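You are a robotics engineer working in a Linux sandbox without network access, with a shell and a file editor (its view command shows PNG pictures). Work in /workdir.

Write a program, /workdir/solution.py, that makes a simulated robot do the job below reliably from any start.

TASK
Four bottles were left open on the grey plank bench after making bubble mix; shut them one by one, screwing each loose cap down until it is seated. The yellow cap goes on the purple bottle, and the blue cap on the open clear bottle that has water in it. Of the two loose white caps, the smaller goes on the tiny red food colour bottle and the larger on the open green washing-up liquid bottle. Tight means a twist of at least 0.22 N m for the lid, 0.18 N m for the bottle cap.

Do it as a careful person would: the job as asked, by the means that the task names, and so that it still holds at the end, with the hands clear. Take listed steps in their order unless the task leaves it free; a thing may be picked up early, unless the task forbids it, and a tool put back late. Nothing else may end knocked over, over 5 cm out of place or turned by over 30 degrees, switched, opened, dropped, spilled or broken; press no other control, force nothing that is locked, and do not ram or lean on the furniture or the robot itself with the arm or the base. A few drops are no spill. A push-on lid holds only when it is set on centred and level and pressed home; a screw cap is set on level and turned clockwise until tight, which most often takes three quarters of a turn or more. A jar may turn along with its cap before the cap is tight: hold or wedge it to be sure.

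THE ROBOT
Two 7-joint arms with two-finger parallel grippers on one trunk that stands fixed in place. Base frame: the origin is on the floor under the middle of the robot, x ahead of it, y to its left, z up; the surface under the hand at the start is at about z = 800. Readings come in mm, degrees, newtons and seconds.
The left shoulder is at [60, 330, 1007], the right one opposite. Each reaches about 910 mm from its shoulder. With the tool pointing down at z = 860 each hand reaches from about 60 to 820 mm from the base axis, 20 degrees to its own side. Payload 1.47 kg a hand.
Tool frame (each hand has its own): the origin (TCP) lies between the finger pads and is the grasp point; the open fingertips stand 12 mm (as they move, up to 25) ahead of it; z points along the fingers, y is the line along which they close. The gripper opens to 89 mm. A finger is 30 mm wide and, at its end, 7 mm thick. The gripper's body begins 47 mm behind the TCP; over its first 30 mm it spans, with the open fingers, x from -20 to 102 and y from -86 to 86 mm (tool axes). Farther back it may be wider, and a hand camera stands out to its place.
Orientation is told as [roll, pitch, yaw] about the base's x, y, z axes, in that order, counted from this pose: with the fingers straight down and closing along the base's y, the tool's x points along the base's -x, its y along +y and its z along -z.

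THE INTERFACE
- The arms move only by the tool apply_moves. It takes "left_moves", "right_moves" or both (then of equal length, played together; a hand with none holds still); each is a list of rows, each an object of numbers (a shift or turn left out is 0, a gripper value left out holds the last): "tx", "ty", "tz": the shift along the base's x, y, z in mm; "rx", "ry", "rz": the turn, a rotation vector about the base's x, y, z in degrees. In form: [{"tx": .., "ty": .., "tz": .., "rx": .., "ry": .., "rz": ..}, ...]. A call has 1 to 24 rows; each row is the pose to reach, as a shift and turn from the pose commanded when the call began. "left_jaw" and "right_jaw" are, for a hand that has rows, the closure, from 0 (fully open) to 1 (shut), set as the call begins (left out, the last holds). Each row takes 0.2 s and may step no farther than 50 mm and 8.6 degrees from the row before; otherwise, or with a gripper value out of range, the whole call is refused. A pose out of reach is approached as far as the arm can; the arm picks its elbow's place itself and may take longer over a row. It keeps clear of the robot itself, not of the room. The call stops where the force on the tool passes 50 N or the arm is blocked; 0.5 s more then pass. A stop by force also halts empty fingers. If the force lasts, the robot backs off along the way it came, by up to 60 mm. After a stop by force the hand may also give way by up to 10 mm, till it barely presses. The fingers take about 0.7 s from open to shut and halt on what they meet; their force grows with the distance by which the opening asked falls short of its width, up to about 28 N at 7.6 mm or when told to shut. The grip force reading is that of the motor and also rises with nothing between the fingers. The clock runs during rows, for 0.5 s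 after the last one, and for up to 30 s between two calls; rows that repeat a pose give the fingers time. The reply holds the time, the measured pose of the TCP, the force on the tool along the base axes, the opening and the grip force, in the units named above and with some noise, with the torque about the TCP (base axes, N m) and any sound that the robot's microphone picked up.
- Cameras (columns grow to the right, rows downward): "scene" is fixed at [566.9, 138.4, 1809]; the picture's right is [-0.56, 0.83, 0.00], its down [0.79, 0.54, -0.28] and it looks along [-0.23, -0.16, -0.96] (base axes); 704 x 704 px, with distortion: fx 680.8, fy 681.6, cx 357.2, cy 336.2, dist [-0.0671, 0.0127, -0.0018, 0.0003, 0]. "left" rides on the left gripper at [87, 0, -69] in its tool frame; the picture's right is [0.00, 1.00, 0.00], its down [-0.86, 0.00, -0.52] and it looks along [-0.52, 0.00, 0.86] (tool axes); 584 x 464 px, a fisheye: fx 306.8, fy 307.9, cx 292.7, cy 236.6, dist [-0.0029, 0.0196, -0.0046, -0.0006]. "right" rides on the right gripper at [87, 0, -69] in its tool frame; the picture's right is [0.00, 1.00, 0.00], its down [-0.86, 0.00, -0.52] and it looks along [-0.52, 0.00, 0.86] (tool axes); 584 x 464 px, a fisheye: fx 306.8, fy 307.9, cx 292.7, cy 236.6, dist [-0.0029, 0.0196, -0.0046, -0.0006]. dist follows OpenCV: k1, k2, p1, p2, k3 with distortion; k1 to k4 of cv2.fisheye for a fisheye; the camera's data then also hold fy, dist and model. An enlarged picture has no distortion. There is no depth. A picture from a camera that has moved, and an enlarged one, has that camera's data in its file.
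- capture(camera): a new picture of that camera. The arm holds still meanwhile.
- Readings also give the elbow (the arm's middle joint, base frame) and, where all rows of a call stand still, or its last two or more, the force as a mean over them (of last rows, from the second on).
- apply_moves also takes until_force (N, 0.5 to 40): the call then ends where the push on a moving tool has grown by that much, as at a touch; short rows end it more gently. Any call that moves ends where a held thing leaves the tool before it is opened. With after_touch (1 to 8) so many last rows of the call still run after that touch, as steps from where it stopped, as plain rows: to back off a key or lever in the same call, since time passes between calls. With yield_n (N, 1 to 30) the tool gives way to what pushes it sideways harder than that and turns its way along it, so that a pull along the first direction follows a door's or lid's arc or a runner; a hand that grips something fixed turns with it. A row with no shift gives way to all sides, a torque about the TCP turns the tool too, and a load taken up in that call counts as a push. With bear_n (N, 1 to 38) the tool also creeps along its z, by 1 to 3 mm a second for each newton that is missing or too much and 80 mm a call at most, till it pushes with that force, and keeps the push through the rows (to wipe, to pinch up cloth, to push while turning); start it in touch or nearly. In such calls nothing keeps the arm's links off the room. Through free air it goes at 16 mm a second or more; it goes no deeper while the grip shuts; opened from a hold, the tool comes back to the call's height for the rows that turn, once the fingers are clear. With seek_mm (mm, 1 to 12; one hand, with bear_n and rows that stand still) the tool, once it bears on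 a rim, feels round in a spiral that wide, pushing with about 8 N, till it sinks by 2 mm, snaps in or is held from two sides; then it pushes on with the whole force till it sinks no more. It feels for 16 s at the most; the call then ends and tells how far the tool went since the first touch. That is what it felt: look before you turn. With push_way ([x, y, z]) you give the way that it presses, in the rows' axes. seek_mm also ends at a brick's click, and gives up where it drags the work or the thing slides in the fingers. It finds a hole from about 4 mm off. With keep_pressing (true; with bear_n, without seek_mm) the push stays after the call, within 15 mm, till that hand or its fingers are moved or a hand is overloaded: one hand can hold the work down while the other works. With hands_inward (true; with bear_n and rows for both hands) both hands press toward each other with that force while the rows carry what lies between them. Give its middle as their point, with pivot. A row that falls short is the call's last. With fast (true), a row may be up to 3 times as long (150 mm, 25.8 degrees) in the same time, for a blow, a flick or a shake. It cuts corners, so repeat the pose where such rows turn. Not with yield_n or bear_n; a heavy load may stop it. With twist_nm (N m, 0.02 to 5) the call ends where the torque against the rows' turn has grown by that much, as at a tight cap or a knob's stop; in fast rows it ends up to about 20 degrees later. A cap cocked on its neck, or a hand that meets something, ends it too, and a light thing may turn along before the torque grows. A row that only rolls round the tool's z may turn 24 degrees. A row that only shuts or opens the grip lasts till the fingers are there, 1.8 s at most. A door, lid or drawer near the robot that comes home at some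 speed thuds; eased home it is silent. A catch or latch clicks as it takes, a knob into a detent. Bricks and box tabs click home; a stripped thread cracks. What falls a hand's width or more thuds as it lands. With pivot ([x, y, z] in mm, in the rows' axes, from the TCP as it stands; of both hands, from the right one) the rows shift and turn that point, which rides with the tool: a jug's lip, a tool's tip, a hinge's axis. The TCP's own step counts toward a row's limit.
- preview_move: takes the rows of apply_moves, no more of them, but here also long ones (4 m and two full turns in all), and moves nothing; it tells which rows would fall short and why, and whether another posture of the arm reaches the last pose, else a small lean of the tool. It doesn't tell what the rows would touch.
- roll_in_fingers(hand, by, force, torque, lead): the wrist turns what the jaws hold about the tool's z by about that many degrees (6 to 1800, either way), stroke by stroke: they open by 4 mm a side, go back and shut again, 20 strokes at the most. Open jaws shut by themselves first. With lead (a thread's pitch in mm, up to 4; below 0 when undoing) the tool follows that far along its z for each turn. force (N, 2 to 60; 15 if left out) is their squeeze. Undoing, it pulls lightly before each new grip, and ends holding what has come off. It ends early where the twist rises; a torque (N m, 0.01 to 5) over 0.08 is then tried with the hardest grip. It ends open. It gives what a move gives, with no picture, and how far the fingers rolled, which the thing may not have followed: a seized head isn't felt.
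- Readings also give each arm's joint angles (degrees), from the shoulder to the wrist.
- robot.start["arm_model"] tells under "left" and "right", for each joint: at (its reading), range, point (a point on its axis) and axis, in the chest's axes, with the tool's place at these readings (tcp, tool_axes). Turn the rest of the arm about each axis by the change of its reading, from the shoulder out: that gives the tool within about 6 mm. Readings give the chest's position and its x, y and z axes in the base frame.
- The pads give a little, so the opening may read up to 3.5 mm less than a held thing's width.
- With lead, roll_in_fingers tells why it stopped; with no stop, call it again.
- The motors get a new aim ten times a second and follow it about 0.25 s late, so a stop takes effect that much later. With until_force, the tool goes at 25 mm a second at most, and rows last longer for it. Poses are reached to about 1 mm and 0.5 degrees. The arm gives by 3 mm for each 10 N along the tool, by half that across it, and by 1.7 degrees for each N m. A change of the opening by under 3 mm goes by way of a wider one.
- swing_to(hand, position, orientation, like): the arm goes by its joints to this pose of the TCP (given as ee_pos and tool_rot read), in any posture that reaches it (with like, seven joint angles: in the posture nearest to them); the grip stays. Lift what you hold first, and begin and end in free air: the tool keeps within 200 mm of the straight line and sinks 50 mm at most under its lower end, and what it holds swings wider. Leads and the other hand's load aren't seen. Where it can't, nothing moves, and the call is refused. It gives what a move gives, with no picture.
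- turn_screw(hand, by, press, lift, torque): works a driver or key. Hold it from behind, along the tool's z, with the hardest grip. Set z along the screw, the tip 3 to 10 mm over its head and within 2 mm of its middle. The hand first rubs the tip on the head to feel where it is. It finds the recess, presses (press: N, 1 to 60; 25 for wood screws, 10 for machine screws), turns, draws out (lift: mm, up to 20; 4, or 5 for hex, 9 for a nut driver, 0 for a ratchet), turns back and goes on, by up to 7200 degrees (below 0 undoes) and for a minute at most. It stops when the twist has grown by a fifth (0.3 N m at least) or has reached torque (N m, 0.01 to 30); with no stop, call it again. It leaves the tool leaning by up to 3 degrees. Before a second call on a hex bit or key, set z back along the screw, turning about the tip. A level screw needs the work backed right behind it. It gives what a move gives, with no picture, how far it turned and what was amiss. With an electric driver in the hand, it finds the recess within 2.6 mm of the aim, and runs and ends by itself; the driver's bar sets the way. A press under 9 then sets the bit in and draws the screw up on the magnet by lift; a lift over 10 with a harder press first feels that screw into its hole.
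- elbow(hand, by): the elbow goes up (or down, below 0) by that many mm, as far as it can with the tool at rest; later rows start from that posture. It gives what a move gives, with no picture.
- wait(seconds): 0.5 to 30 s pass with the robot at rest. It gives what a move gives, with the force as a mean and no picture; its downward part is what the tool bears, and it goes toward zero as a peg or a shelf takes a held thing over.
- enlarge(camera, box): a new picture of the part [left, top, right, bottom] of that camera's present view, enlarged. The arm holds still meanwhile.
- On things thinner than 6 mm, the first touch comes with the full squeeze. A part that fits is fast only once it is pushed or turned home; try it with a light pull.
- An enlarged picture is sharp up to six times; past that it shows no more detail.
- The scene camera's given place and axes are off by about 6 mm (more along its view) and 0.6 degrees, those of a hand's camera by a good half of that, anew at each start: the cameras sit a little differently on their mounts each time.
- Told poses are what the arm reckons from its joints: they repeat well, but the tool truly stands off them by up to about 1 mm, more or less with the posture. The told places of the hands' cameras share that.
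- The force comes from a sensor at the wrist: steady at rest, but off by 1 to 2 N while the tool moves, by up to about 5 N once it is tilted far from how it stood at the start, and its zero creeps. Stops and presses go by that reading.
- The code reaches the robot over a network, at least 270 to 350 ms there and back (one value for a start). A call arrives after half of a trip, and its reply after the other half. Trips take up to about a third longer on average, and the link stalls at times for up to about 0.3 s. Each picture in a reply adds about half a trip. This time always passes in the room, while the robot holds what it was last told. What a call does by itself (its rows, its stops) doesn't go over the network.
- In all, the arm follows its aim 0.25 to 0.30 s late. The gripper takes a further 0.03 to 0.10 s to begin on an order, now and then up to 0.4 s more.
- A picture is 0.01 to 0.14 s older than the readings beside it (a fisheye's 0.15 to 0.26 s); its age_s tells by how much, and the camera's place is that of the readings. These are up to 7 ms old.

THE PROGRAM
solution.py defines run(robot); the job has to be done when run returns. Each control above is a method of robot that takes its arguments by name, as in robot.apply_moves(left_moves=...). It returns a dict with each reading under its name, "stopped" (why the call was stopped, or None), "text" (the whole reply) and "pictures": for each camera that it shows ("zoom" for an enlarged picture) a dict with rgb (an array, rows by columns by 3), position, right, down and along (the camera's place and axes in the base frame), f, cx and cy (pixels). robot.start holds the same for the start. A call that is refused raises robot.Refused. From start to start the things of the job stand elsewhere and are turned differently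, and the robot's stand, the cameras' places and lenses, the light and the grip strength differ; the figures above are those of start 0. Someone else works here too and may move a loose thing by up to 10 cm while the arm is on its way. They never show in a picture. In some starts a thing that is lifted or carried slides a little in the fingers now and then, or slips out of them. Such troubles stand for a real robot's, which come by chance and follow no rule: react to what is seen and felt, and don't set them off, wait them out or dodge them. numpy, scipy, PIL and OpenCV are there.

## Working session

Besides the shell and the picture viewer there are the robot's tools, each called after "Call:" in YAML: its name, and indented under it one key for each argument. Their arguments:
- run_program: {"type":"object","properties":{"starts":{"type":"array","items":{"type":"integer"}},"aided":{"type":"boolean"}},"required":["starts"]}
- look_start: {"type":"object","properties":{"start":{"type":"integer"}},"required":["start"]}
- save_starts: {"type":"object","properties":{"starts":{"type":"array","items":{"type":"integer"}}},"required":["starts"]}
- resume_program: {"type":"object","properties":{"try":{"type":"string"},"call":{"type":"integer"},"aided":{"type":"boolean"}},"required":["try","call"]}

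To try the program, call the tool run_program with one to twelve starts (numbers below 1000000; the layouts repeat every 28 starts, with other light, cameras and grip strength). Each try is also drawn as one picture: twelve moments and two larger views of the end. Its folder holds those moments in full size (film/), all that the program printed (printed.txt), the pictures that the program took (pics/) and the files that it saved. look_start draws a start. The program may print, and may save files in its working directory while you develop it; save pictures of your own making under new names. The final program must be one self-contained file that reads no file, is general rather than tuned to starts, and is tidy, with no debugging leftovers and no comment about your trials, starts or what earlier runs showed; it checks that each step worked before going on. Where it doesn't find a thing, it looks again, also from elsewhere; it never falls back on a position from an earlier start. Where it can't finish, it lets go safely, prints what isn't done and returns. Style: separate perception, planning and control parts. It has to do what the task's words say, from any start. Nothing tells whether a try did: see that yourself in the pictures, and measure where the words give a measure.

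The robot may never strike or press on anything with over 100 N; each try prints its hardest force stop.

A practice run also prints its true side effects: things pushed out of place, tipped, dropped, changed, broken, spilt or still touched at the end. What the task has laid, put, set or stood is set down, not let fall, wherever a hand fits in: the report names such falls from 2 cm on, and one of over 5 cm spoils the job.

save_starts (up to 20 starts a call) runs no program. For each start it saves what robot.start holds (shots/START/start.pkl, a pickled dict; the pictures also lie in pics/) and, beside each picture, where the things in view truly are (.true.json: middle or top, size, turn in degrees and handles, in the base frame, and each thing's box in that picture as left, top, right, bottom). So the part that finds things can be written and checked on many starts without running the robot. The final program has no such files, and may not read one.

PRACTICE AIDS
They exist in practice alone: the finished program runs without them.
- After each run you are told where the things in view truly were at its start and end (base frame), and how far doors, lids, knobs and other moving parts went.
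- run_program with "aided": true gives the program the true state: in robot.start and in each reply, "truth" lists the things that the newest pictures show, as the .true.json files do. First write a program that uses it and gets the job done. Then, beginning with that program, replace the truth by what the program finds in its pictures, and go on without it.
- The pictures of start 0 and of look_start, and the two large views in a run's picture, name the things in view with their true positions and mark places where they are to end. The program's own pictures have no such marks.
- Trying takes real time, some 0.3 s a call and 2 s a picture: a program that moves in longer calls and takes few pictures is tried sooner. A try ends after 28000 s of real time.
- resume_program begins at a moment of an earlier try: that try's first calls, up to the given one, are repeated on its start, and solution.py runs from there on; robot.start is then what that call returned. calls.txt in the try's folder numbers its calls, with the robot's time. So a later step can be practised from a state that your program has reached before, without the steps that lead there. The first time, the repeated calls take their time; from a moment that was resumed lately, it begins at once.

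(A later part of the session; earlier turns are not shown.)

View /workdir/dev/m_scene_0.png

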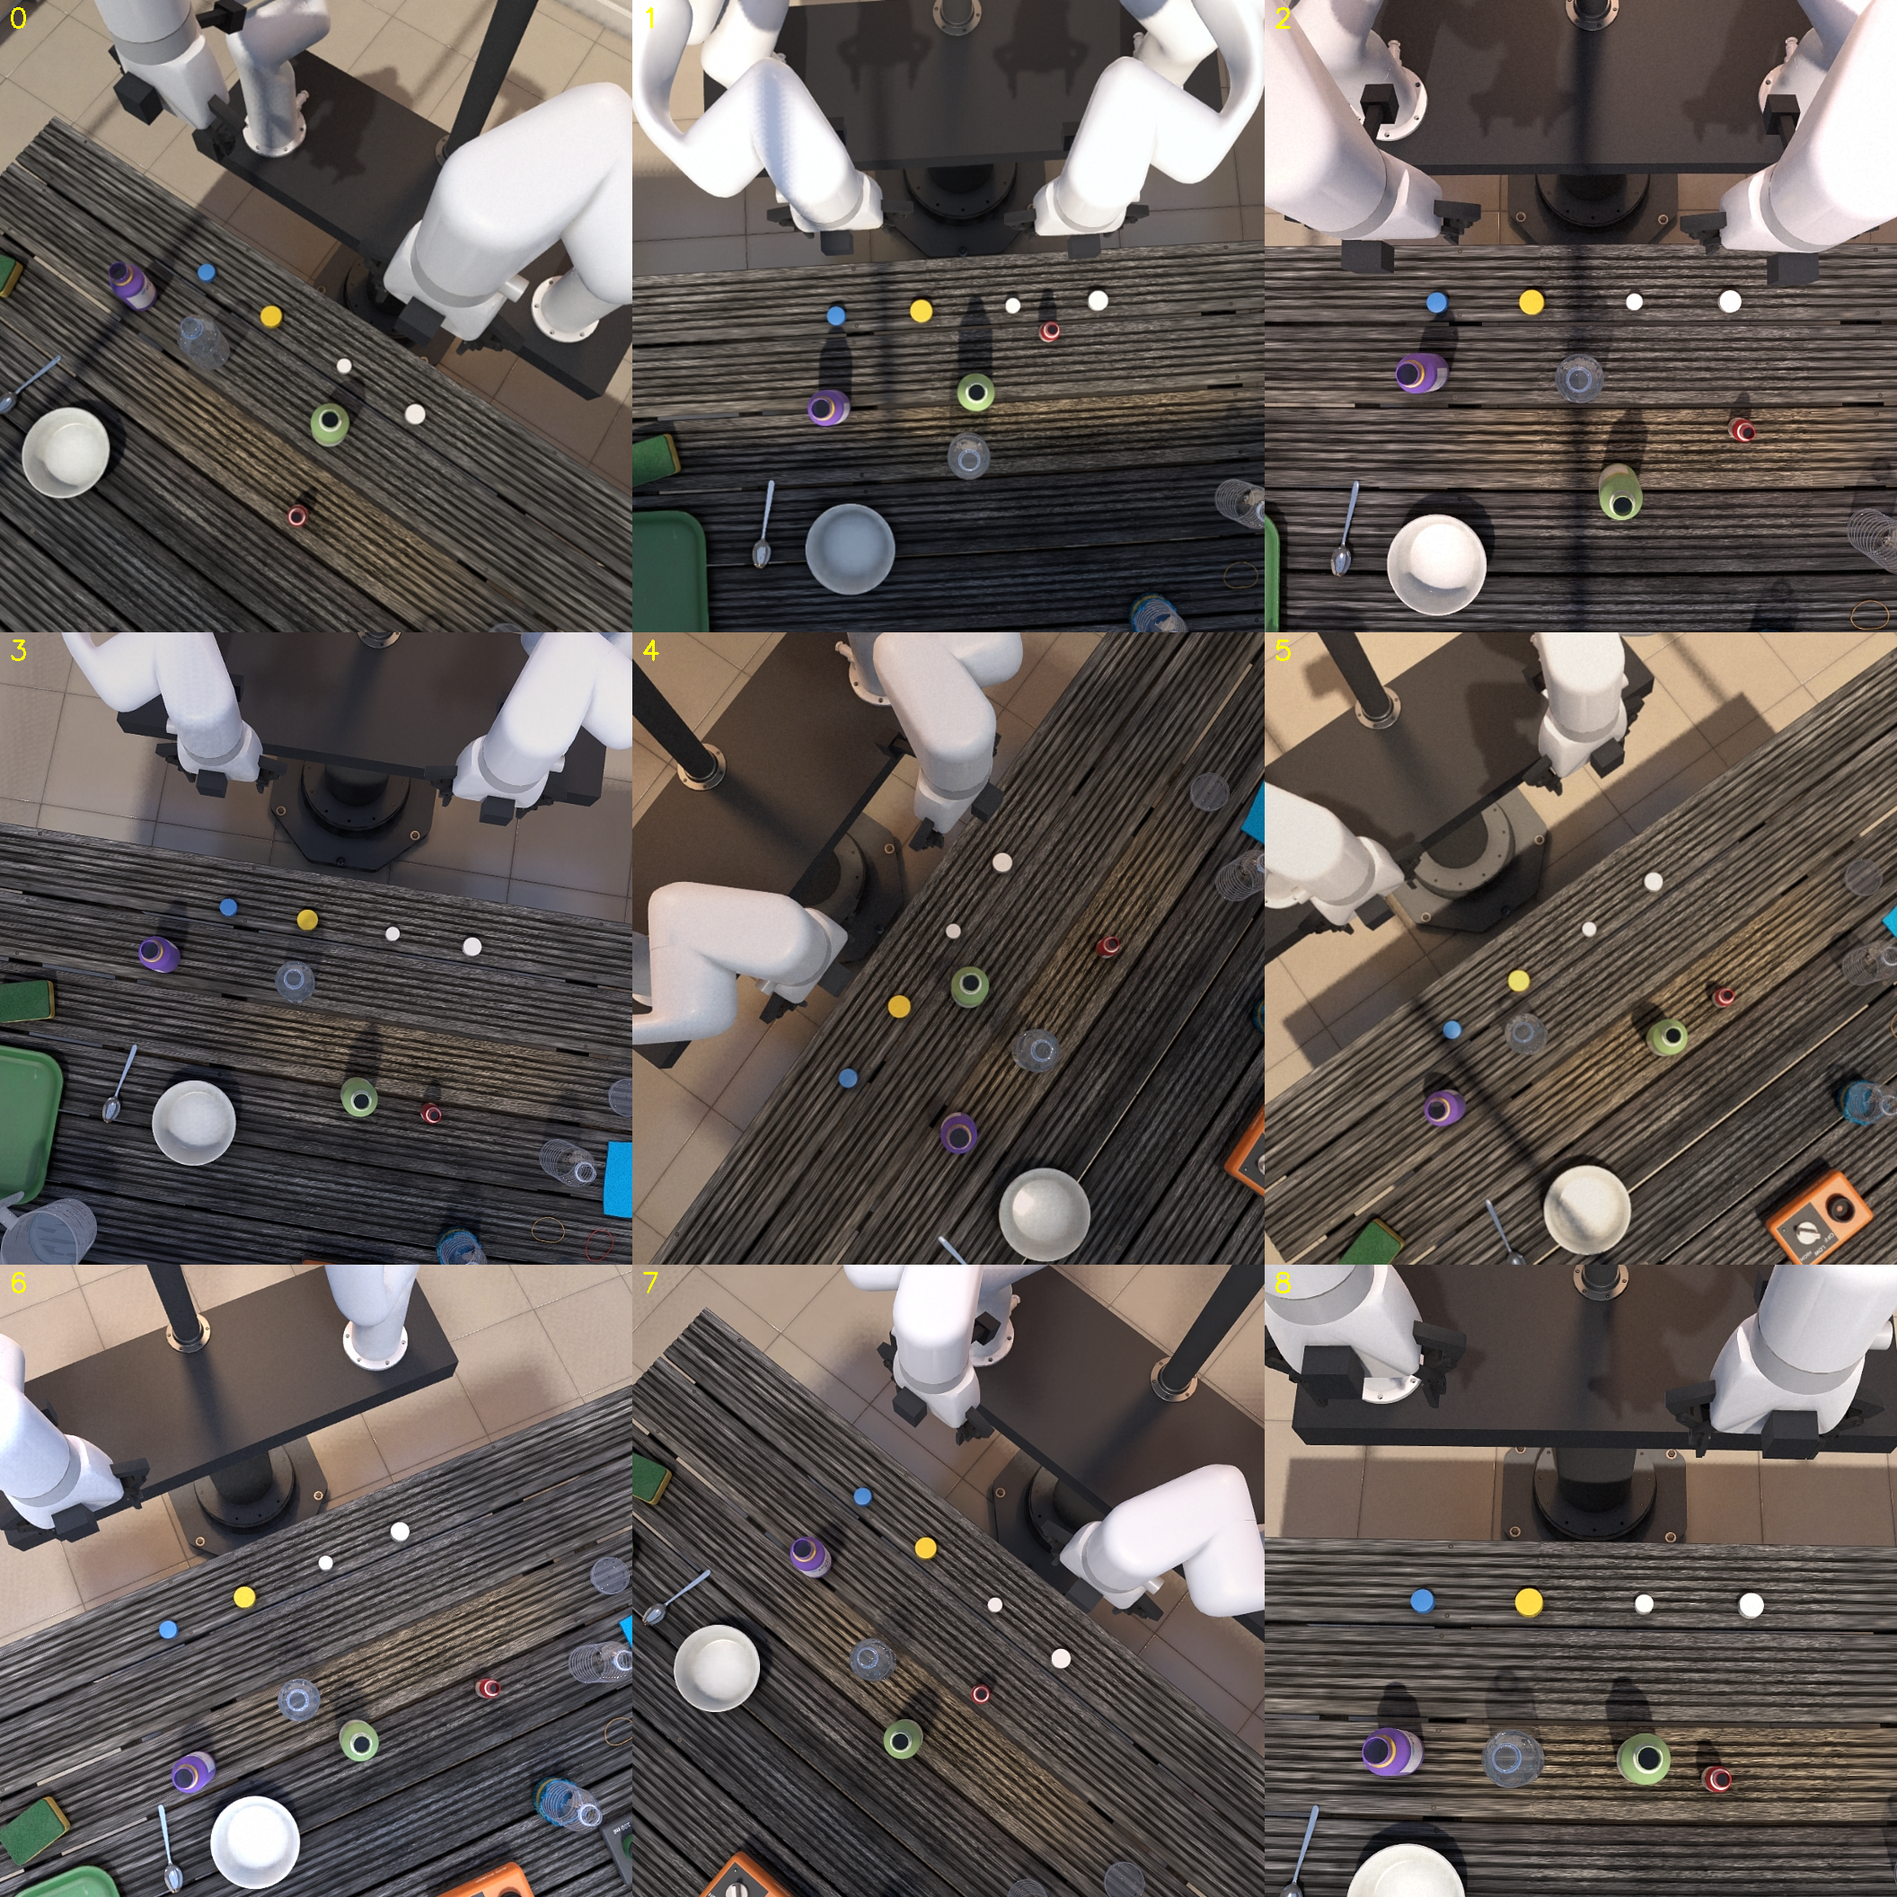

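View /workdir/dev/m_left_0.png

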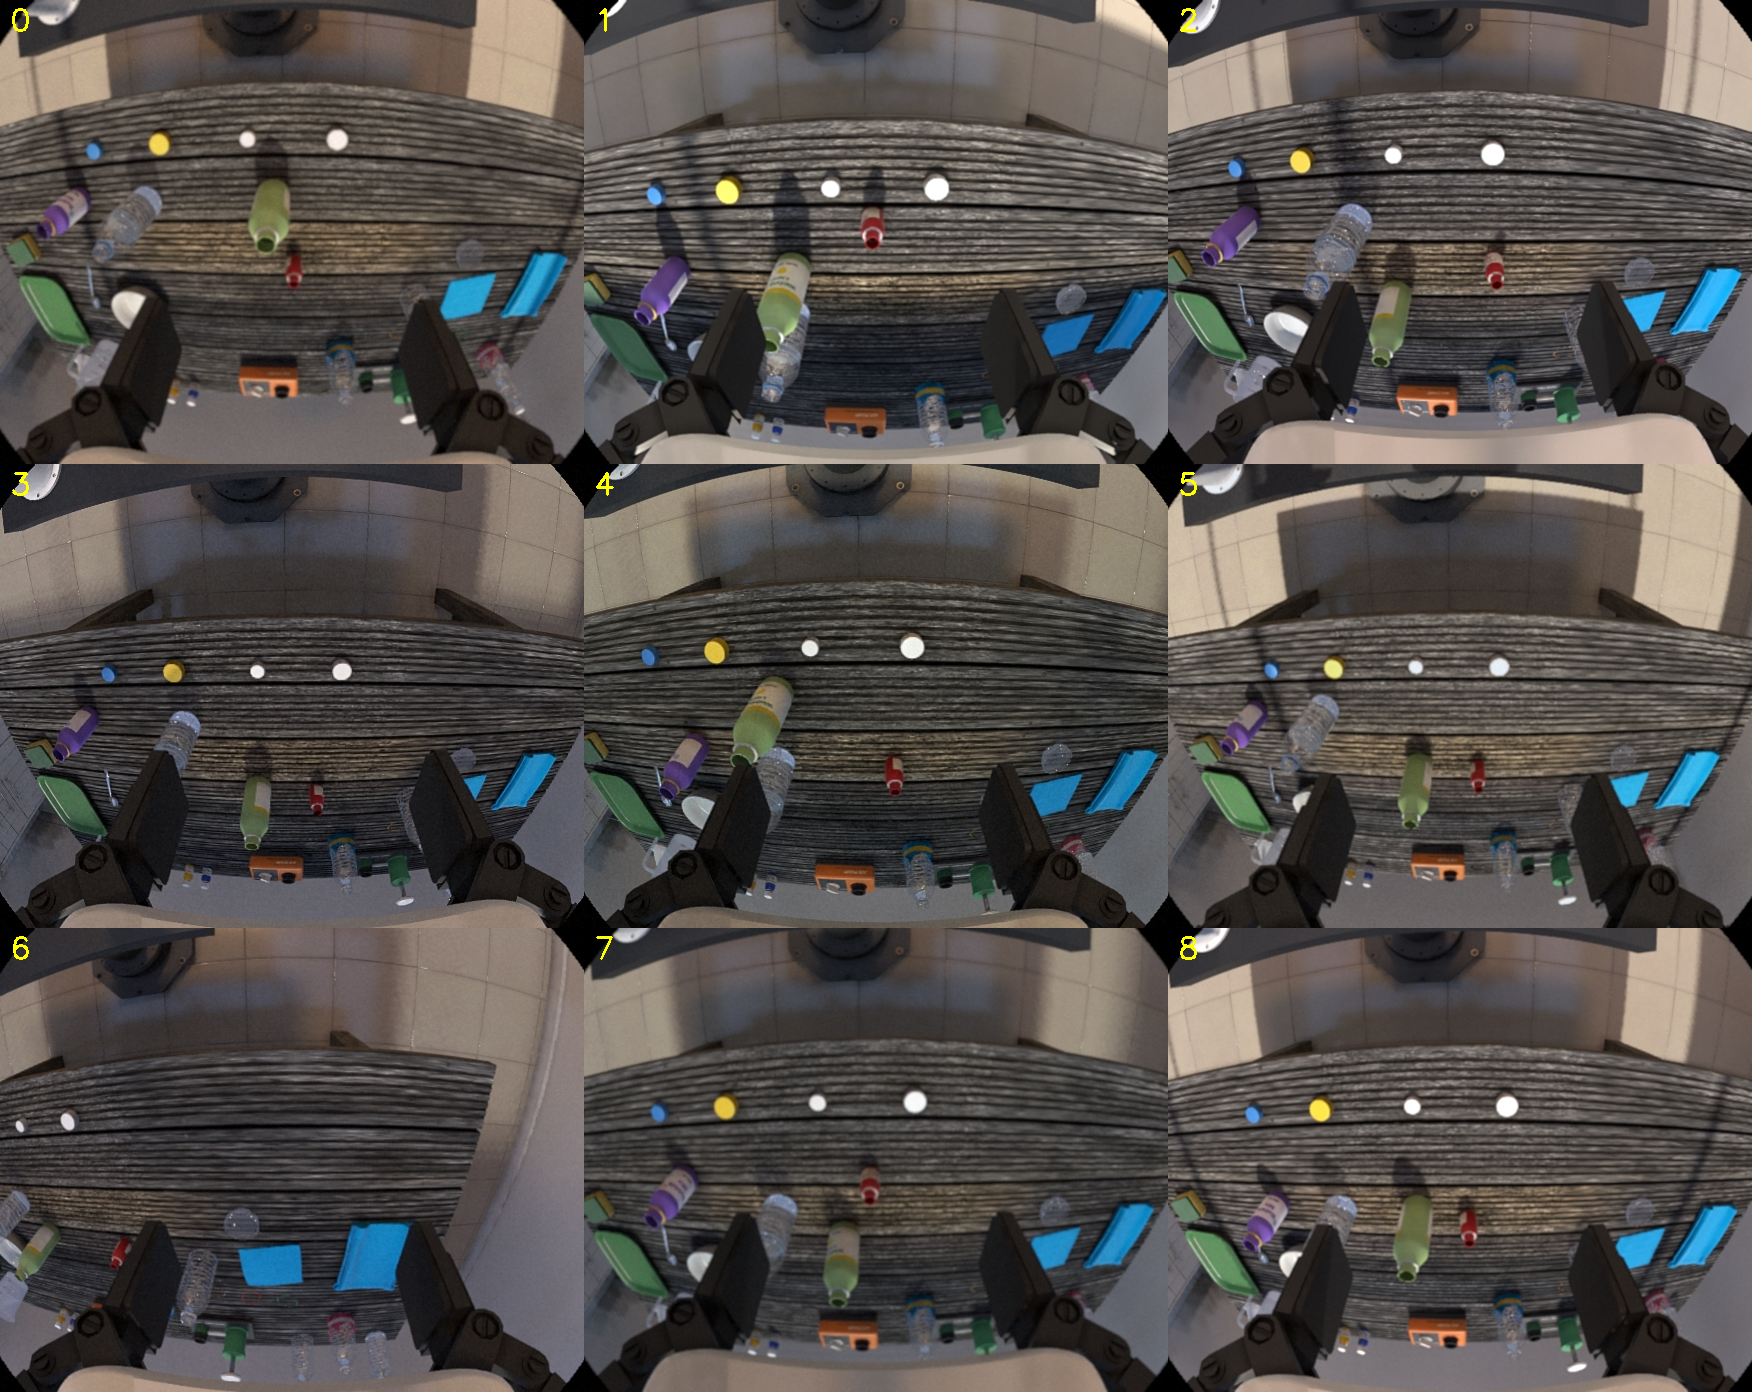

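```bash
cd /workdir; cat > dev/truth.py <<'E'
import json,pickle
NAMES={'food colour bottle':'red','washing-up liquid bottle':'green','empty plastic bottle':'clear','bubble mix bottle':'purple'}
def parse(things):
    out={}
    for t in things:
        if t['name'] in NAMES: out[NAMES[t['name']]]=t
        elif t['name']=='bottle cap': out['blue']=t
        elif t['name']=='lid': out[{36:'yellow',24:'small',32:'large'}[round(min(t['size'][:2]))]]=t
    return out
def truth(s):
    o={}
    for c in ['scene','left','right']:
        o.update(parse(json.load(open(f'/workdir/shots/{s}/pics/000_{c}.true.json'))['things']))
    return o
def start(s): return pickle.load(open(f'/workdir/shots/{s}/start.pkl','rb'))
if __name__=='__main__':
    import numpy as np
    for s in range(28):
        t=truth(s)
        print(s,'caps',t['blue']['centre'][:2],*[f"{k} {int(t[k]['centre'][0])},{int(t[k]['centre'][1])} r={min(np.hypot(t[k]['centre'][0]-60,t[k]['centre'][1]-y) for y in (330,-330)):.0f} |" for k in ['purple','clear','green','red']])
E
python3 dev/truth.py
cat > solution.py <<'E'
import numpy as np, time, cv2, pickle
def run(robot):
    t=time.time()
    r=robot.apply_moves(left_moves=[{"tz":-20}])
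    print(time.time()-t, r.keys(), list(r['pictures'].keys()), r['text'])
    r=robot.preview_move(left_moves=[{"tx":500}])
    print(r)
    print([m for m in dir(robot) if not m.startswith('_')])
    def shot(name,cam,box=None):
        t=time.time()
        r=robot.capture(camera=cam) if box is None else robot.enlarge(camera=cam,box=box)
        p=r['pictures'][cam if box is None else 'zoom']
        print(name,time.time()-t,r['t'],{k:v for k,v in p.items() if k!='rgb'},p['rgb'].shape)
        pickle.dump(r,open(name+'.pkl','wb'))
    shot('a','left',[200,100,380,280])
    shot('b','scene',[150,300,300,450])
    r=robot.swing_to(hand='right',position=[450,-330,1150],orientation=[0,0,0]); print(r['text'])
    for nm,o in [('c',[90,0,0]),('d',[90,0,90])]:
        pass
    r=robot.swing_to(hand='left',position=[560,100,1150],orientation=[0,-90,0]); print(r['text'])
    shot('c','scene')
    r=robot.apply_moves(left_moves=[{"rx":22.5*i} for i in range(1,5)]); print(r['text'])
    shot('d','scene')
    r=robot.apply_moves(left_moves=[{}]*4,left_jaw=0.66); print(r['text'])
    shot('e','scene')
    r=robot.apply_moves(left_moves=[{"rx":22.5*i} for i in range(1,5)]); print(r['text'])
    shot('f','scene')
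E
```

```text
0 caps [390.0, -230.0] purple 488,-300 r=429 | clear 497,-138 r=477 | green 489,98 r=488 | red 627,134 r=600 |
1 caps [440.0, -230.0] purple 588,-241 r=535 | clear 672,-27 r=683 | green 577,-11 r=607 | red 487,115 r=478 |
2 caps [390.0, -230.0] purple 492,-239 r=441 | clear 498,-18 r=538 | green 652,35 r=661 | red 574,210 r=528 |
3 caps [490.0, -180.0] purple 594,-275 r=537 | clear 604,-40 r=616 | green 771,92 r=750 | red 782,219 r=730 |
4 caps [440.0, -280.0] purple 630,-244 r=576 | clear 653,-75 r=646 | green 516,-54 r=533 | red 659,131 r=631 |
5 caps [490.0, -230.0] purple 591,-308 r=531 | clear 577,-131 r=554 | green 716,48 r=714 | red 721,170 r=680 |
6 caps [440.0, -230.0] purple 672,-266 r=615 | clear 634,-68 r=631 | green 727,-9 r=740 | red 740,220 r=689 |
7 caps [440.0, -280.0] purple 576,-269 r=520 | clear 638,-80 r=630 | green 700,34 r=705 | red 570,84 r=566 |
8 caps [440.0, -230.0] purple 635,-243 r=582 | clear 640,-96 r=625 | green 638,53 r=641 | red 660,146 r=628 |
9 caps [390.0, -230.0] purple 576,-246 r=523 | clear 615,-46 r=623 | green 444,104 r=446 | red 572,295 r=513 |
10 caps [390.0, -230.0] purple 599,-224 r=549 | clear 658,-70 r=652 | green 612,119 r=591 | red 614,266 r=558 |
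11 caps [440.0, -230.0] purple 662,-268 r=605 | clear 648,-49 r=652 | green 500,-15 r=541 | red 662,120 r=638 |
12 caps [440.0, -180.0] purple 662,-160 r=626 | clear 641,12 r=662 | green 525,186 r=487 | red 541,264 r=486 |
13 caps [440.0, -230.0] purple 536,-265 r=480 | clear 605,-60 r=608 | green 501,93 r=501 | red 562,194 r=520 |
14 caps [390.0, -180.0] purple 532,-186 r=493 | clear 609,-60 r=612 | green 702,107 r=680 | red 591,122 r=570 |
15 caps [440.0, -280.0] purple 567,-339 r=507 | clear 625,-176 r=586 | green 679,-75 r=669 | red 630,123 r=606 |
16 caps [490.0, -280.0] purple 705,-266 r=648 | clear 721,-96 r=701 | green 655,99 r=638 | red 549,186 r=510 |
17 caps [440.0, -230.0] purple 515,-235 r=465 | clear 575,-115 r=558 | green 629,-6 r=655 | red 628,236 r=576 |
18 caps [390.0, -230.0] purple 597,-224 r=547 | clear 507,-116 r=496 | green 615,-50 r=622 | red 521,87 r=521 |
19 caps [390.0, -180.0] purple 536,-163 r=504 | clear 646,-3 r=671 | green 489,154 r=464 | red 416,315 r=356 |
20 caps [390.0, -280.0] purple 574,-230 r=524 | clear 509,-110 r=500 | green 630,-48 r=636 | red 441,113 r=438 |
21 caps [490.0, -180.0] purple 638,-231 r=586 | clear 684,-33 r=691 | green 797,87 r=776 | red 609,188 r=567 |
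22 caps [440.0, -180.0] purple 576,-171 r=540 | clear 580,-85 r=575 | green 619,102 r=604 | red 535,149 r=508 |
23 caps [440.0, -230.0] purple 628,-247 r=574 | clear 670,-97 r=653 | green 615,-21 r=635 | red 676,178 r=634 |
24 caps [490.0, -280.0] purple 721,-299 r=662 | clear 806,-79 r=787 | green 792,25 r=793 | red 731,217 r=680 |
25 caps [390.0, -180.0] purple 601,-166 r=565 | clear 467,-25 r=509 | green 584,176 r=546 | red 595,272 r=538 |
26 caps [440.0, -230.0] purple 596,-225 r=546 | clear 537,-107 r=527 | green 698,-10 r=714 | red 640,165 r=603 |
27 caps [390.0, -180.0] purple 584,-299 r=525 | clear 571,-95 r=562 | green 694,78 r=682 | red 476,234 r=427 |
```

Call:
run_program:
  starts: [0]

```text
start 0: the program crashed; ended at 2 s after 3 calls; force stops 0; side effects: none; picture: runs/003_start0/film.png
truly, at the start (base frame, mm): food colour bottle middle [627.0, 134.0, 836.0], turned 72.0 degrees; washing-up liquid bottle middle [489.0, 98.0, 881.0], turned 94.0 degrees; empty plastic bottle middle [497.0, -138.0, 892.0], turned 15.0 degrees; bubble mix bottle middle [488.0, -300.0, 866.0], turned -113.0 degrees; lid middle [390.0, 200.0, 808.0], turned -90.0 degrees; lid middle [390.0, 60.0, 808.0], turned -90.0 degrees; bottle cap middle [390.0, -230.0, 807.0], turned -90.0 degrees; lid middle [390.0, -90.0, 808.0], turned -90.0 degrees
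truly, at the end (base frame, mm): food colour bottle middle [627.0, 134.0, 836.0], turned 72.0 degrees; washing-up liquid bottle middle [489.0, 98.0, 881.0], turned 94.0 degrees; empty plastic bottle middle [497.0, -138.0, 892.0], turned 15.0 degrees; bubble mix bottle middle [488.0, -300.0, 866.0], turned -113.0 degrees; lid middle [390.0, 200.0, 808.0], turned -90.0 degrees; lid middle [390.0, 60.0, 808.0], turned -90.0 degrees; bottle cap middle [390.0, -230.0, 807.0], turned -90.0 degrees; lid middle [390.0, -90.0, 808.0], turned -90.0 degrees
1.2791669368743896 dict_keys(['stopped', 'text', 't', 'left_ee_pos', 'left_tool_rot', 'left_wrist_force', 'left_ft_torque', 'left_width', 'left_finger_force', 'left_joint angles', 'left_elbow', 'right_ee_pos', 'right_tool_rot', 'right_wrist_force', 'right_ft_torque', 'right_width', 'right_finger_force', 'right_joint angles', 'right_elbow', "left joints allow a turn about the tool's z of", 'chest position', 'chest axes', 'pictures']) [] t: 0.9
left_ee_pos: [369.0, 131.1, 1200.0]
left_tool_rot: [-0.1, 0.0, 0.0]
left_wrist_force: [-0.2, -0.2, -0.1]
left_ft_torque: [0.03, -0.03, 0.0]
left_width: 88.9
left_finger_force: 0.1
left_joint angles: [53.9, -16.6, -16.2, 94.3, -4.6, 101.6, -142.5]
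left_elbow: [51.0, 366.9, 1301.9]
right_ee_pos: [335.4, -202.0, 1224.3]
right_tool_rot: [0.0, 0.0, 0.0]
right_wrist_force: [-0.1, 0.4, -0.2]
right_ft_torque: [-0.06, -0.02, 0.0]
right_width: 88.9
right_finger_force: 0.1
right_joint angles: [69.9, -30.0, -26.5, 97.0, -13.7, 109.8, -138.0]
right_elbow: [45.9, -436.9, 1283.8]
left joints allow a turn about the tool's z of: [30.0, -330.0]
chest position: [-0.1, -0.0, 1006.9]
chest axes: [[1.0, 0.0, 0.0], [0.0, 1.0, -0.0001], [0.0, 0.0001, 1.0]]
{'stopped': None, 'text': 'left hand would fall short: row 1 (row 1: the arm is stretched; short by 293.0 mm and 0.0 degrees; no clear posture reaches the last pose from here)', 'left hand would fall short': 'row 1 (row 1: the arm is stretched; short by 293.0 mm and 0.0 degrees; no clear posture reaches the last pose from here)', 'pictures': {}}
['Refused', 'start']
Traceback (most recent call last):
  File "solution.py", line 15, in run
    shot('a','left',[200,100,380,280])
    ~~~~^^^^^^^^^^^^^^^^^^^^^^^^^^^^^^
  File "solution.py", line 13, in shot
    print(name,time.time()-t,r['t'],{k:v for k,v in p.items() if k!='rgb'},p['rgb'].shape)
                             ~^^^^^
KeyError: 't'
```

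```bash
cd /workdir; cat > solution.py <<'E'
import numpy as np, time, cv2, pickle
def brief(r,h):
    print(r['t'],r['stopped'],*[r[h+'_'+k] for k in ['ee_pos','tool_rot','width','joint angles','wrist_force','ft_torque']])
def run(robot):
    def shot(name,cam,box=None):
        t=time.time()
        r=robot.capture(camera=cam) if box is None else robot.enlarge(camera=cam,box=box)
        p=r['pictures'][cam if box is None else 'zoom']
        if name in 'abc': print(name,time.time()-t,r.keys(),{k:v for k,v in p.items() if k!='rgb'},p['rgb'].shape)
        pickle.dump(p,open(name+'.pkl','wb'))
    shot('a','left',[200,100,380,280])
    shot('b','scene',[150,300,300,450])
    r=robot.swing_to(hand='right',position=[300,-450,1150],orientation=[0,0,0]); brief(r,'right')
    r=robot.swing_to(hand='left',position=[600,-50,1150],orientation=[0,-90,-90]); brief(r,'left')
    shot('c','scene')
    for k in range(3):
        r=robot.apply_moves(left_moves=[{"ry":22.5*i} for i in range(1,5)]); brief(r,'left')
        shot('d%d'%k,'scene')
        r=robot.apply_moves(left_moves=[{}]*4,left_jaw=0.66 if k%2==0 else 0); brief(r,'left')
        shot('e%d'%k,'scene')
E
```

```text
(no output)
```

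Call:
run_program:
  starts: [2]

```text
start 2: the program ran to its end; ended at 24 s after 17 calls; force stops 0; side effects: none; picture: runs/004_start2/film.png
truly, at the start (base frame, mm): food colour bottle middle [574.0, 210.0, 836.0], turned -22.0 degrees; washing-up liquid bottle middle [652.0, 35.0, 881.0], turned 17.0 degrees; empty plastic bottle middle [498.0, -18.0, 892.0], turned 136.0 degrees; bubble mix bottle middle [492.0, -239.0, 866.0], turned 69.0 degrees; lid middle [390.0, 200.0, 808.0], turned -90.0 degrees; bottle cap middle [390.0, -230.0, 807.0], turned -90.0 degrees; lid middle [390.0, 60.0, 808.0], turned -90.0 degrees; lid middle [390.0, -90.0, 808.0], turned -90.0 degrees
truly, at the end (base frame, mm): food colour bottle middle [574.0, 210.0, 836.0], turned -22.0 degrees; washing-up liquid bottle middle [652.0, 35.0, 881.0], turned 17.0 degrees; empty plastic bottle middle [498.0, -18.0, 892.0], turned 136.0 degrees; bubble mix bottle middle [492.0, -239.0, 866.0], turned 69.0 degrees; lid middle [390.0, -90.0, 808.0], turned -90.0 degrees; shallow bowl middle [760.0, -220.0, 822.0], turned -90.0 degrees; lid middle [390.0, 60.0, 808.0], turned -90.0 degrees; bottle cap middle [390.0, -230.0, 807.0], turned -90.0 degrees
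a 2.3282885551452637 dict_keys(['stopped', 'text', '2.93 times; it has an f, cx and cy of its own', 'pictures']) {'position': array([ 270.4,  160.9, 1226.5]), 'right': array([1.e-03, 1.e+00, 1.e-04]), 'down': array([ 0.8556, -0.0009,  0.5176]), 'along': array([ 5.176e-01, -4.000e-04, -8.556e-01]), 'f': 900.3, 'cx': 301.1, 'cy': 447.1, 'age_s': 0.234} (584, 584, 3)
b 1.6518664360046387 dict_keys(['stopped', 'text', '4.65 times; it has an f, cx and cy of its own', 'pictures']) {'position': array([ 466.9,   -4.6, 1800.1]), 'right': array([-0.0047,  1.    ,  0.    ]), 'down': array([ 0.9966,  0.0047, -0.0821]), 'along': array([-8.210e-02, -4.000e-04, -9.966e-01]), 'f': 3524.6, 'cx': 970.0, 'cy': 169.8, 'age_s': 0.055} (704, 704, 3)
3.5 None [301.3, -448.3, 1150.3] [-0.1, -0.2, 0.2] 88.9 [59.2, -62.3, -34.3, 115.2, -34.5, 117.4, -156.3] [0.1, -0.3, -0.1] [0.04, 0.0, 0.0]
8.5 None [600.4, -50.5, 1150.0] [-44.9, -89.9, -45.3] 88.9 [1.4, 20.8, 17.8, 95.8, 92.3, 71.2, 63.1] [-1.6, -0.6, 0.2] [0.04, 0.0, 0.25]
c 3.2336301803588867 dict_keys(['stopped', 'text', 'taken', 'pictures']) {'position': array([ 466.9,   -4.6, 1800.1]), 'right': array([-0.0047,  1.    ,  0.    ]), 'down': array([ 0.9966,  0.0047, -0.0821]), 'along': array([-8.210e-02, -4.000e-04, -9.966e-01]), 'f': 758.4, 'cx': 357.2, 'cy': 336.2, 'fy': 759.3, 'dist': array([-0.0671,  0.0127, -0.0018,  0.0003,  0.    ]), 'model': 'radial', 'age_s': 0.072} (704, 704, 3)
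10.8 None [599.9, -50.0, 1150.0] [-90.0, 0.2, 0.0] 88.9 [0.5, 20.7, 18.7, 96.1, 92.3, 70.9, 153.0] [-1.2, -0.6, 0.1] [0.02, 0.0, 0.18]
13.5 None [600.0, -50.1, 1150.2] [-90.0, -0.1, -0.1] 29.5 [0.5, 20.8, 18.7, 96.0, 92.3, 71.0, 152.7] [-1.5, -0.6, 0.3] [0.03, -0.01, 0.24]
15.6 None [599.5, -49.8, 1150.0] [-90.1, 22.9, 0.0] 29.5 [-6.5, 21.7, 27.5, 96.2, 89.9, 68.4, 175.5] [-1.1, -0.8, 0.2] [0.03, 0.0, 0.16]
18.7 None [599.5, -49.9, 1150.0] [-90.1, 22.8, 0.0] 88.6 [-6.5, 21.7, 27.5, 96.2, 89.9, 68.4, 175.4] [-1.4, -0.3, 0.2] [0.04, 0.0, 0.2]
20.3 None [599.4, -50.1, 1148.6] [-90.1, 22.8, 0.0] 88.6 [-6.5, 21.8, 27.5, 96.3, 90.0, 68.4, 175.3] [-1.2, -0.3, 0.0] [-0.01, 0.0, 0.19]
23.0 None [599.4, -50.1, 1148.7] [-90.1, 23.2, 0.0] 30.2 [-6.5, 21.8, 27.5, 96.3, 90.0, 68.4, 175.7] [-1.5, -0.6, 0.3] [0.05, 0.0, 0.24]
```

```bash
cd /workdir; ls runs/004_start2 runs/004_start2/*/; cat runs/004_start2/calls.txt | cut -c1-200
```

```text
runs/004_start2:
a.pkl
b.pkl
c.pkl
calls.txt
d0.pkl
d1.pkl
d2.pkl
e0.pkl
e1.pkl
e2.pkl
film
film.png
pics
printed.txt
solution.py

runs/004_start2/film/:
00_0s.png
01_9s.png
02_9s.png
03_9s.png
04_11s.png
05_14s.png
06_16s.png
07_19s.png
08_21s.png
09_21s.png
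10_23s.png
11_24s.png

runs/004_start2/pics/:
000_left.json
000_left.png
000_right.json
000_right.png
000_scene.json
000_scene.png
001_zoom.json
001_zoom.png
002_zoom.json
002_zoom.png
006_scene.json
006_scene.png
008_scene.json
008_scene.png
010_scene.json
010_scene.png
012_scene.json
012_scene.png
014_scene.json
014_scene.png
016_scene.json
016_scene.png
018_scene.json
018_scene.png
1 0.2 s enlarge
2 0.8 s enlarge
3 3.5 s swing_to
4 8.5 s swing_to
5 8.9 s capture
6 10.8 s apply_moves
7 11.2 s capture
8 13.5 s apply_moves
9 13.9 s capture
10 15.6 s apply_moves
11 16.0 s capture
12 18.7 s apply_moves
13 19.0 s capture
14 20.3 s apply_moves
15 20.8 s capture
16 23.0 s apply_moves
17 23.4 s capture
```

View /workdir/runs/004_start2/film.png

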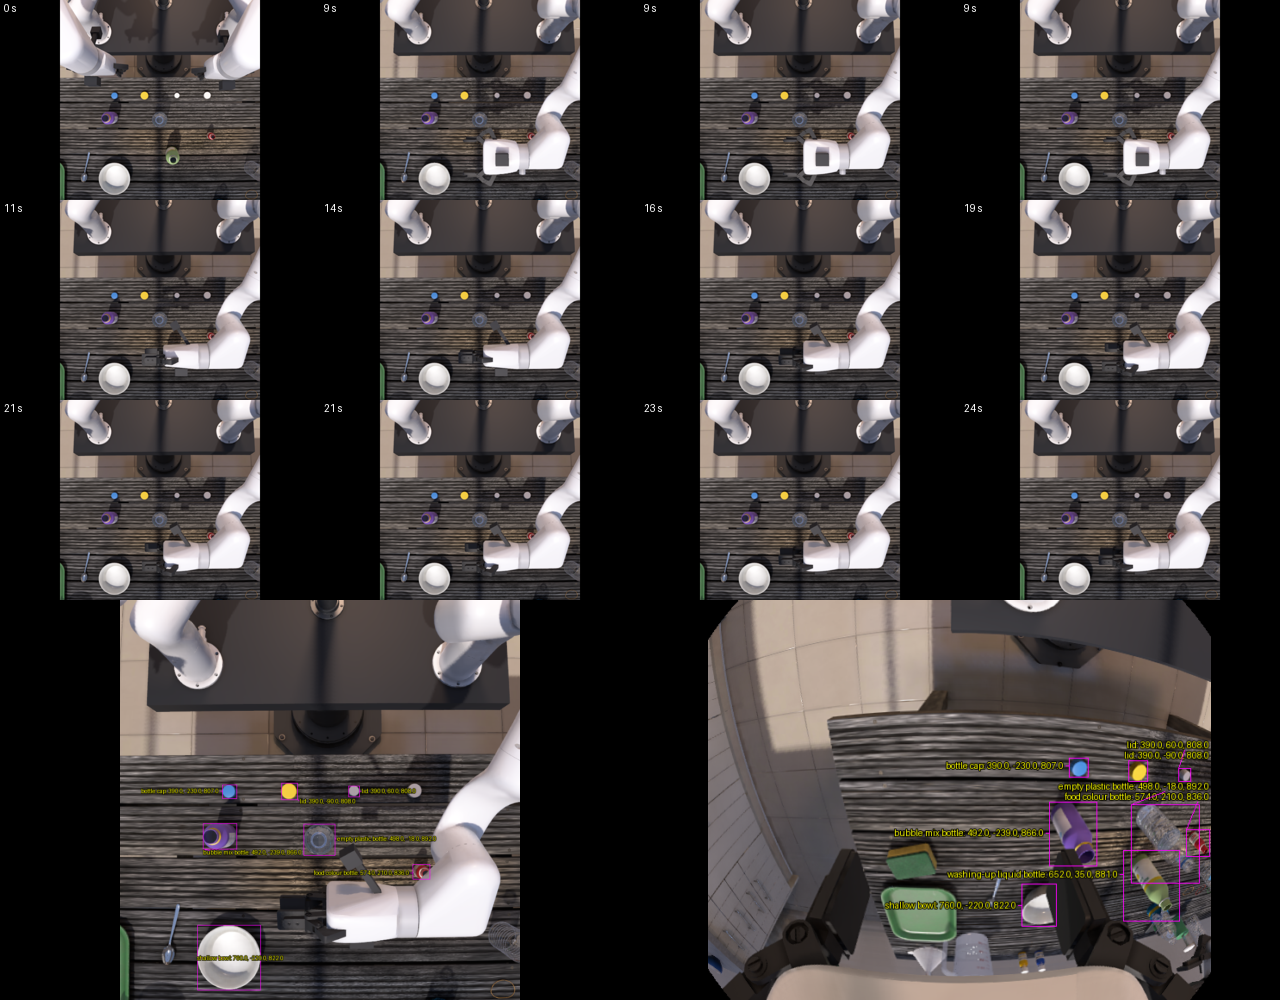

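```bash
cd /workdir; cat > dev/geo.py <<'E'
import numpy as np, cv2
def project(cam,P):
    P=np.asarray(P,float); d=P-cam['position']
    x=d@cam['right']; y=d@cam['down']; z=d@cam['along']
    m=cam.get('model'); k=cam.get('dist')
    if m=='fisheye':
        r=np.hypot(x,y)+1e-12; th=np.arctan2(r,z); t2=th*th
        td=th*(1+t2*(k[0]+t2*(k[1]+t2*(k[2]+t2*k[3])))); u=x/r*td; v=y/r*td
    else:
        u=x/z; v=y/z
        if m=='radial':
            r2=u*u+v*v; g=1+r2*(k[0]+r2*(k[1]+r2*k[4]))
            u,v=u*g+2*k[2]*u*v+k[3]*(r2+2*u*u), v*g+k[2]*(r2+2*v*v)+2*k[3]*u*v
    return np.stack([cam['f']*u+cam['cx'],cam.get('fy',cam['f'])*v+cam['cy']],-1)
def rect(cam,o,a,b,ar,br,s=2,grid=20):
    A,B=np.meshgrid(np.arange(*ar,1/s),np.arange(*br,1/s))
    uv=project(cam,np.array(o)+A[...,None]*np.array(a)+B[...,None]*np.array(b)).astype(np.float32)
    im=cv2.remap(cam['rgb'],uv[...,0],uv[...,1],cv2.INTER_CUBIC)
    im=(255*(im/255.)**0.6).astype(np.uint8)
    if grid:
      for x in range(-1000,1000,grid):
        if ar[0]<=x<ar[1]:
            im[::3,int((x-ar[0])*s)]=(0,255,0) if x else (255,0,0); cv2.putText(im,str(x),(int((x-ar[0])*s)-10,10),0,0.35,(255,255,0))
        if br[0]<=x<br[1]:
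            im[int((x-br[0])*s),::3]=(0,255,0) if x else (255,0,0); cv2.putText(im,str(x),(0,int((x-br[0])*s)+4),0,0.35,(255,255,0))
    return im
E
cat > dev/t1.py <<'E'
import pickle,sys; sys.path.insert(0,'dev')
from geo import *
L=lambda n:pickle.load(open(f'runs/004_start2/{n}.pkl','rb'))
ims=[rect(L(n),[600,-50,1150],[0,1,0],[1,0,0],(-40,320),(-130,110),2.2) for n in ['c','d0','e0']]
ims.append(cv2.resize(L('a')['rgb'],ims[0].shape[1::-1]))
cv2.imwrite('dev/o.png',np.vstack([np.hstack(ims[:2]),np.hstack(ims[2:])])[...,::-1])
E
python3 dev/t1.py
```

```text
(no output)
```

View /workdir/dev/o.png

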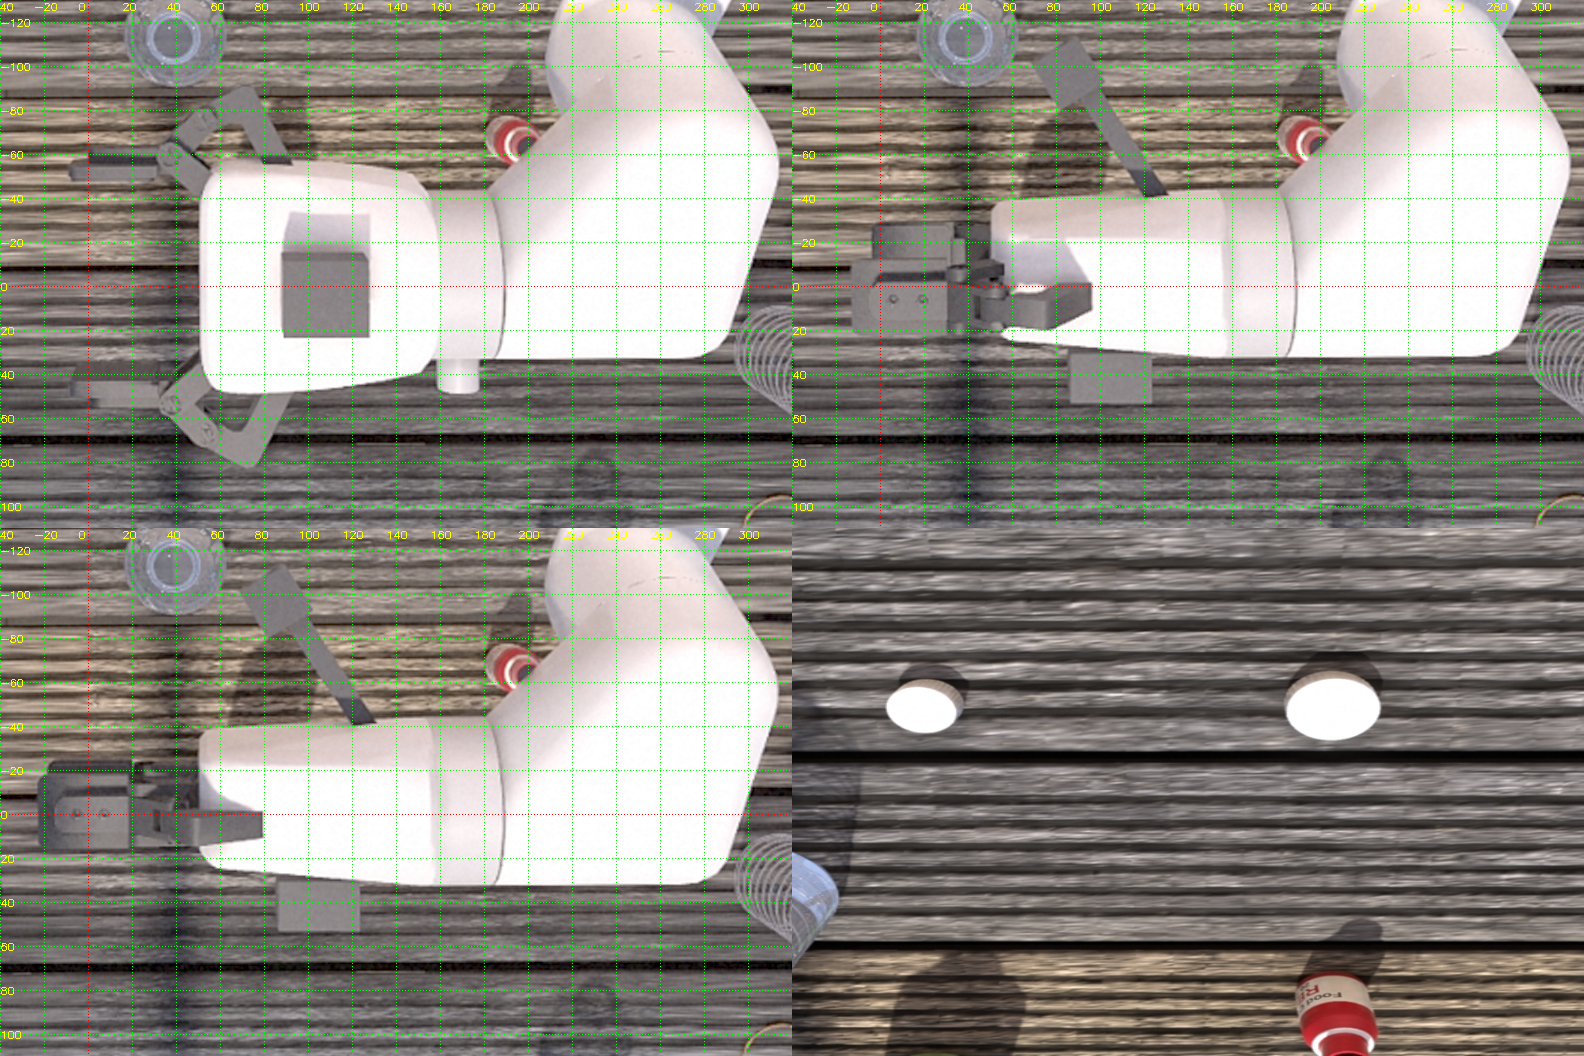

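```bash
cd /workdir; cat > dev/explib.py <<'E'
import numpy as np, time, cv2, pickle
from scipy.spatial.transform import Rotation as Rot
R0=np.diag([-1.,1.,-1.])
NAMES={'food colour bottle':'red','washing-up liquid bottle':'green','empty plastic bottle':'clear','bubble mix bottle':'purple'}
def parse(things):
    out={}
    for t in things:
        if t['name'] in NAMES: out[NAMES[t['name']]]=t
        elif t['name']=='bottle cap': out['blue']=t
        elif t['name']=='lid': out[{36:'yellow',24:'small',32:'large'}.get(round(sorted(t['size'])[1]),'lid')]=t
    return out
def down(yaw=0): return Rot.from_euler('z',yaw,degrees=True).as_matrix()@R0
class Bot:
    def __init__(s,robot):
        s.robot=robot; s.r=robot.start; s.T={}; s.note(robot.start)
    def note(s,r):
        if 't' in r: s.r=r
        if 'truth' in r:
            tr=r['truth']; s.T.update(parse(tr['things'] if isinstance(tr,dict) else tr))
        return r
    def pose(s,h):
        return np.array(s.r[h+'_ee_pos']),Rot.from_euler('xyz',s.r[h+'_tool_rot'],degrees=True).as_matrix()@R0
    def brief(s,h,tag=''):
        r=s.r
        extra={k:v for k,v in r.items() if not k.startswith(('left_','right_','chest')) and k not in('t','text','stopped','pictures','truth','arm_model') and 'joints allow' not in k}
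        print(tag,r['t'],r['stopped'],*[r[h+'_'+k] for k in ['ee_pos','tool_rot','width','finger_force','wrist_force','ft_torque']],extra or '')
    def move(s,h,p,R=None,step=40,astep=8,hold=0,jaw=None,**kw):
        while True:
            p0,Rc=s.pose(h)
            d=np.array(p,float)-p0; w=np.zeros(3) if R is None else Rot.from_matrix(R@Rc.T).as_rotvec(degrees=True)
            n=int(max(1,np.ceil(np.linalg.norm(d)/step),np.ceil(np.linalg.norm(w)/astep)))
            rows=[dict(zip(['tx','ty','tz','rx','ry','rz'],map(float,np.r_[d,w]*min(1,i/n)))) for i in range(1,min(n+hold,24)+1)]
            a={h+'_moves':rows}
            if jaw is not None: a[h+'_jaw']=jaw
            r=s.note(s.robot.apply_moves(**a,**kw))
            if n<=24 or r['stopped']: return r
    def rows(s,h,rows,jaw=None,**kw):
        a={h+'_moves':rows}
        if jaw is not None: a[h+'_jaw']=jaw
        return s.note(s.robot.apply_moves(**a,**kw))
    def shot(s,name,cam,box=None):
        r=s.note(s.robot.capture(camera=cam) if box is None else s.robot.enlarge(camera=cam,box=box))
        p=r['pictures'][cam if box is None else 'zoom']
        pickle.dump(dict(p,state={k:v for k,v in s.r.items() if k not in('pictures','text')},T=s.T),open(name+'.pkl','wb'))
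        return p
E
cat dev/explib.py > solution.py; cat >> solution.py <<'E'
def run(robot):
    b=Bot(robot); h='right'
    print(type(robot.start['truth']))
    c=np.array(b.T['yellow']['centre']); P=np.array(b.T['purple']['centre'])
    b.move(h,[P[0],P[1],990],down()); b.shot('neck',h); b.shot('neckz',h,[212,170,372,330])
    b.move(h,[c[0],c[1],1030],down())
    b.move(h,[c[0],c[1],870],down(),jaw=0.4); b.shot('cap',h)
    b.move(h,[c[0],c[1],827],down()); b.brief(h,'down')
    b.rows(h,[{}],jaw=1); b.brief(h,'grip')
    b.move(h,[c[0],c[1],1030],down()); b.shot('held',h)
    b.move(h,[P[0],P[1],1030],down())
    b.move(h,[P[0],P[1],975],down());  b.shot('over',h); print(b.T['yellow'])
    b.move(h,[P[0],P[1],935],down(),step=4,until_force=4); b.brief(h,'touch'); b.shot('on',h); print(b.T['yellow'],b.T['purple'])
    for k in range(8):
        r=b.note(robot.roll_in_fingers(hand=h,by=-90 if False else 90,force=20,torque=0.25,lead=3)); b.brief(h,'roll')
        b.shot('r%d'%k,h); print(b.T['yellow']['centre'],b.T['yellow']['yaw'],b.T['yellow']['tilt'],b.T['purple']['centre'],b.T['purple']['yaw'])
    print(r['text'])
    b.move(h,[P[0],P[1],1030],None)
E
```

```text
(no output)
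```

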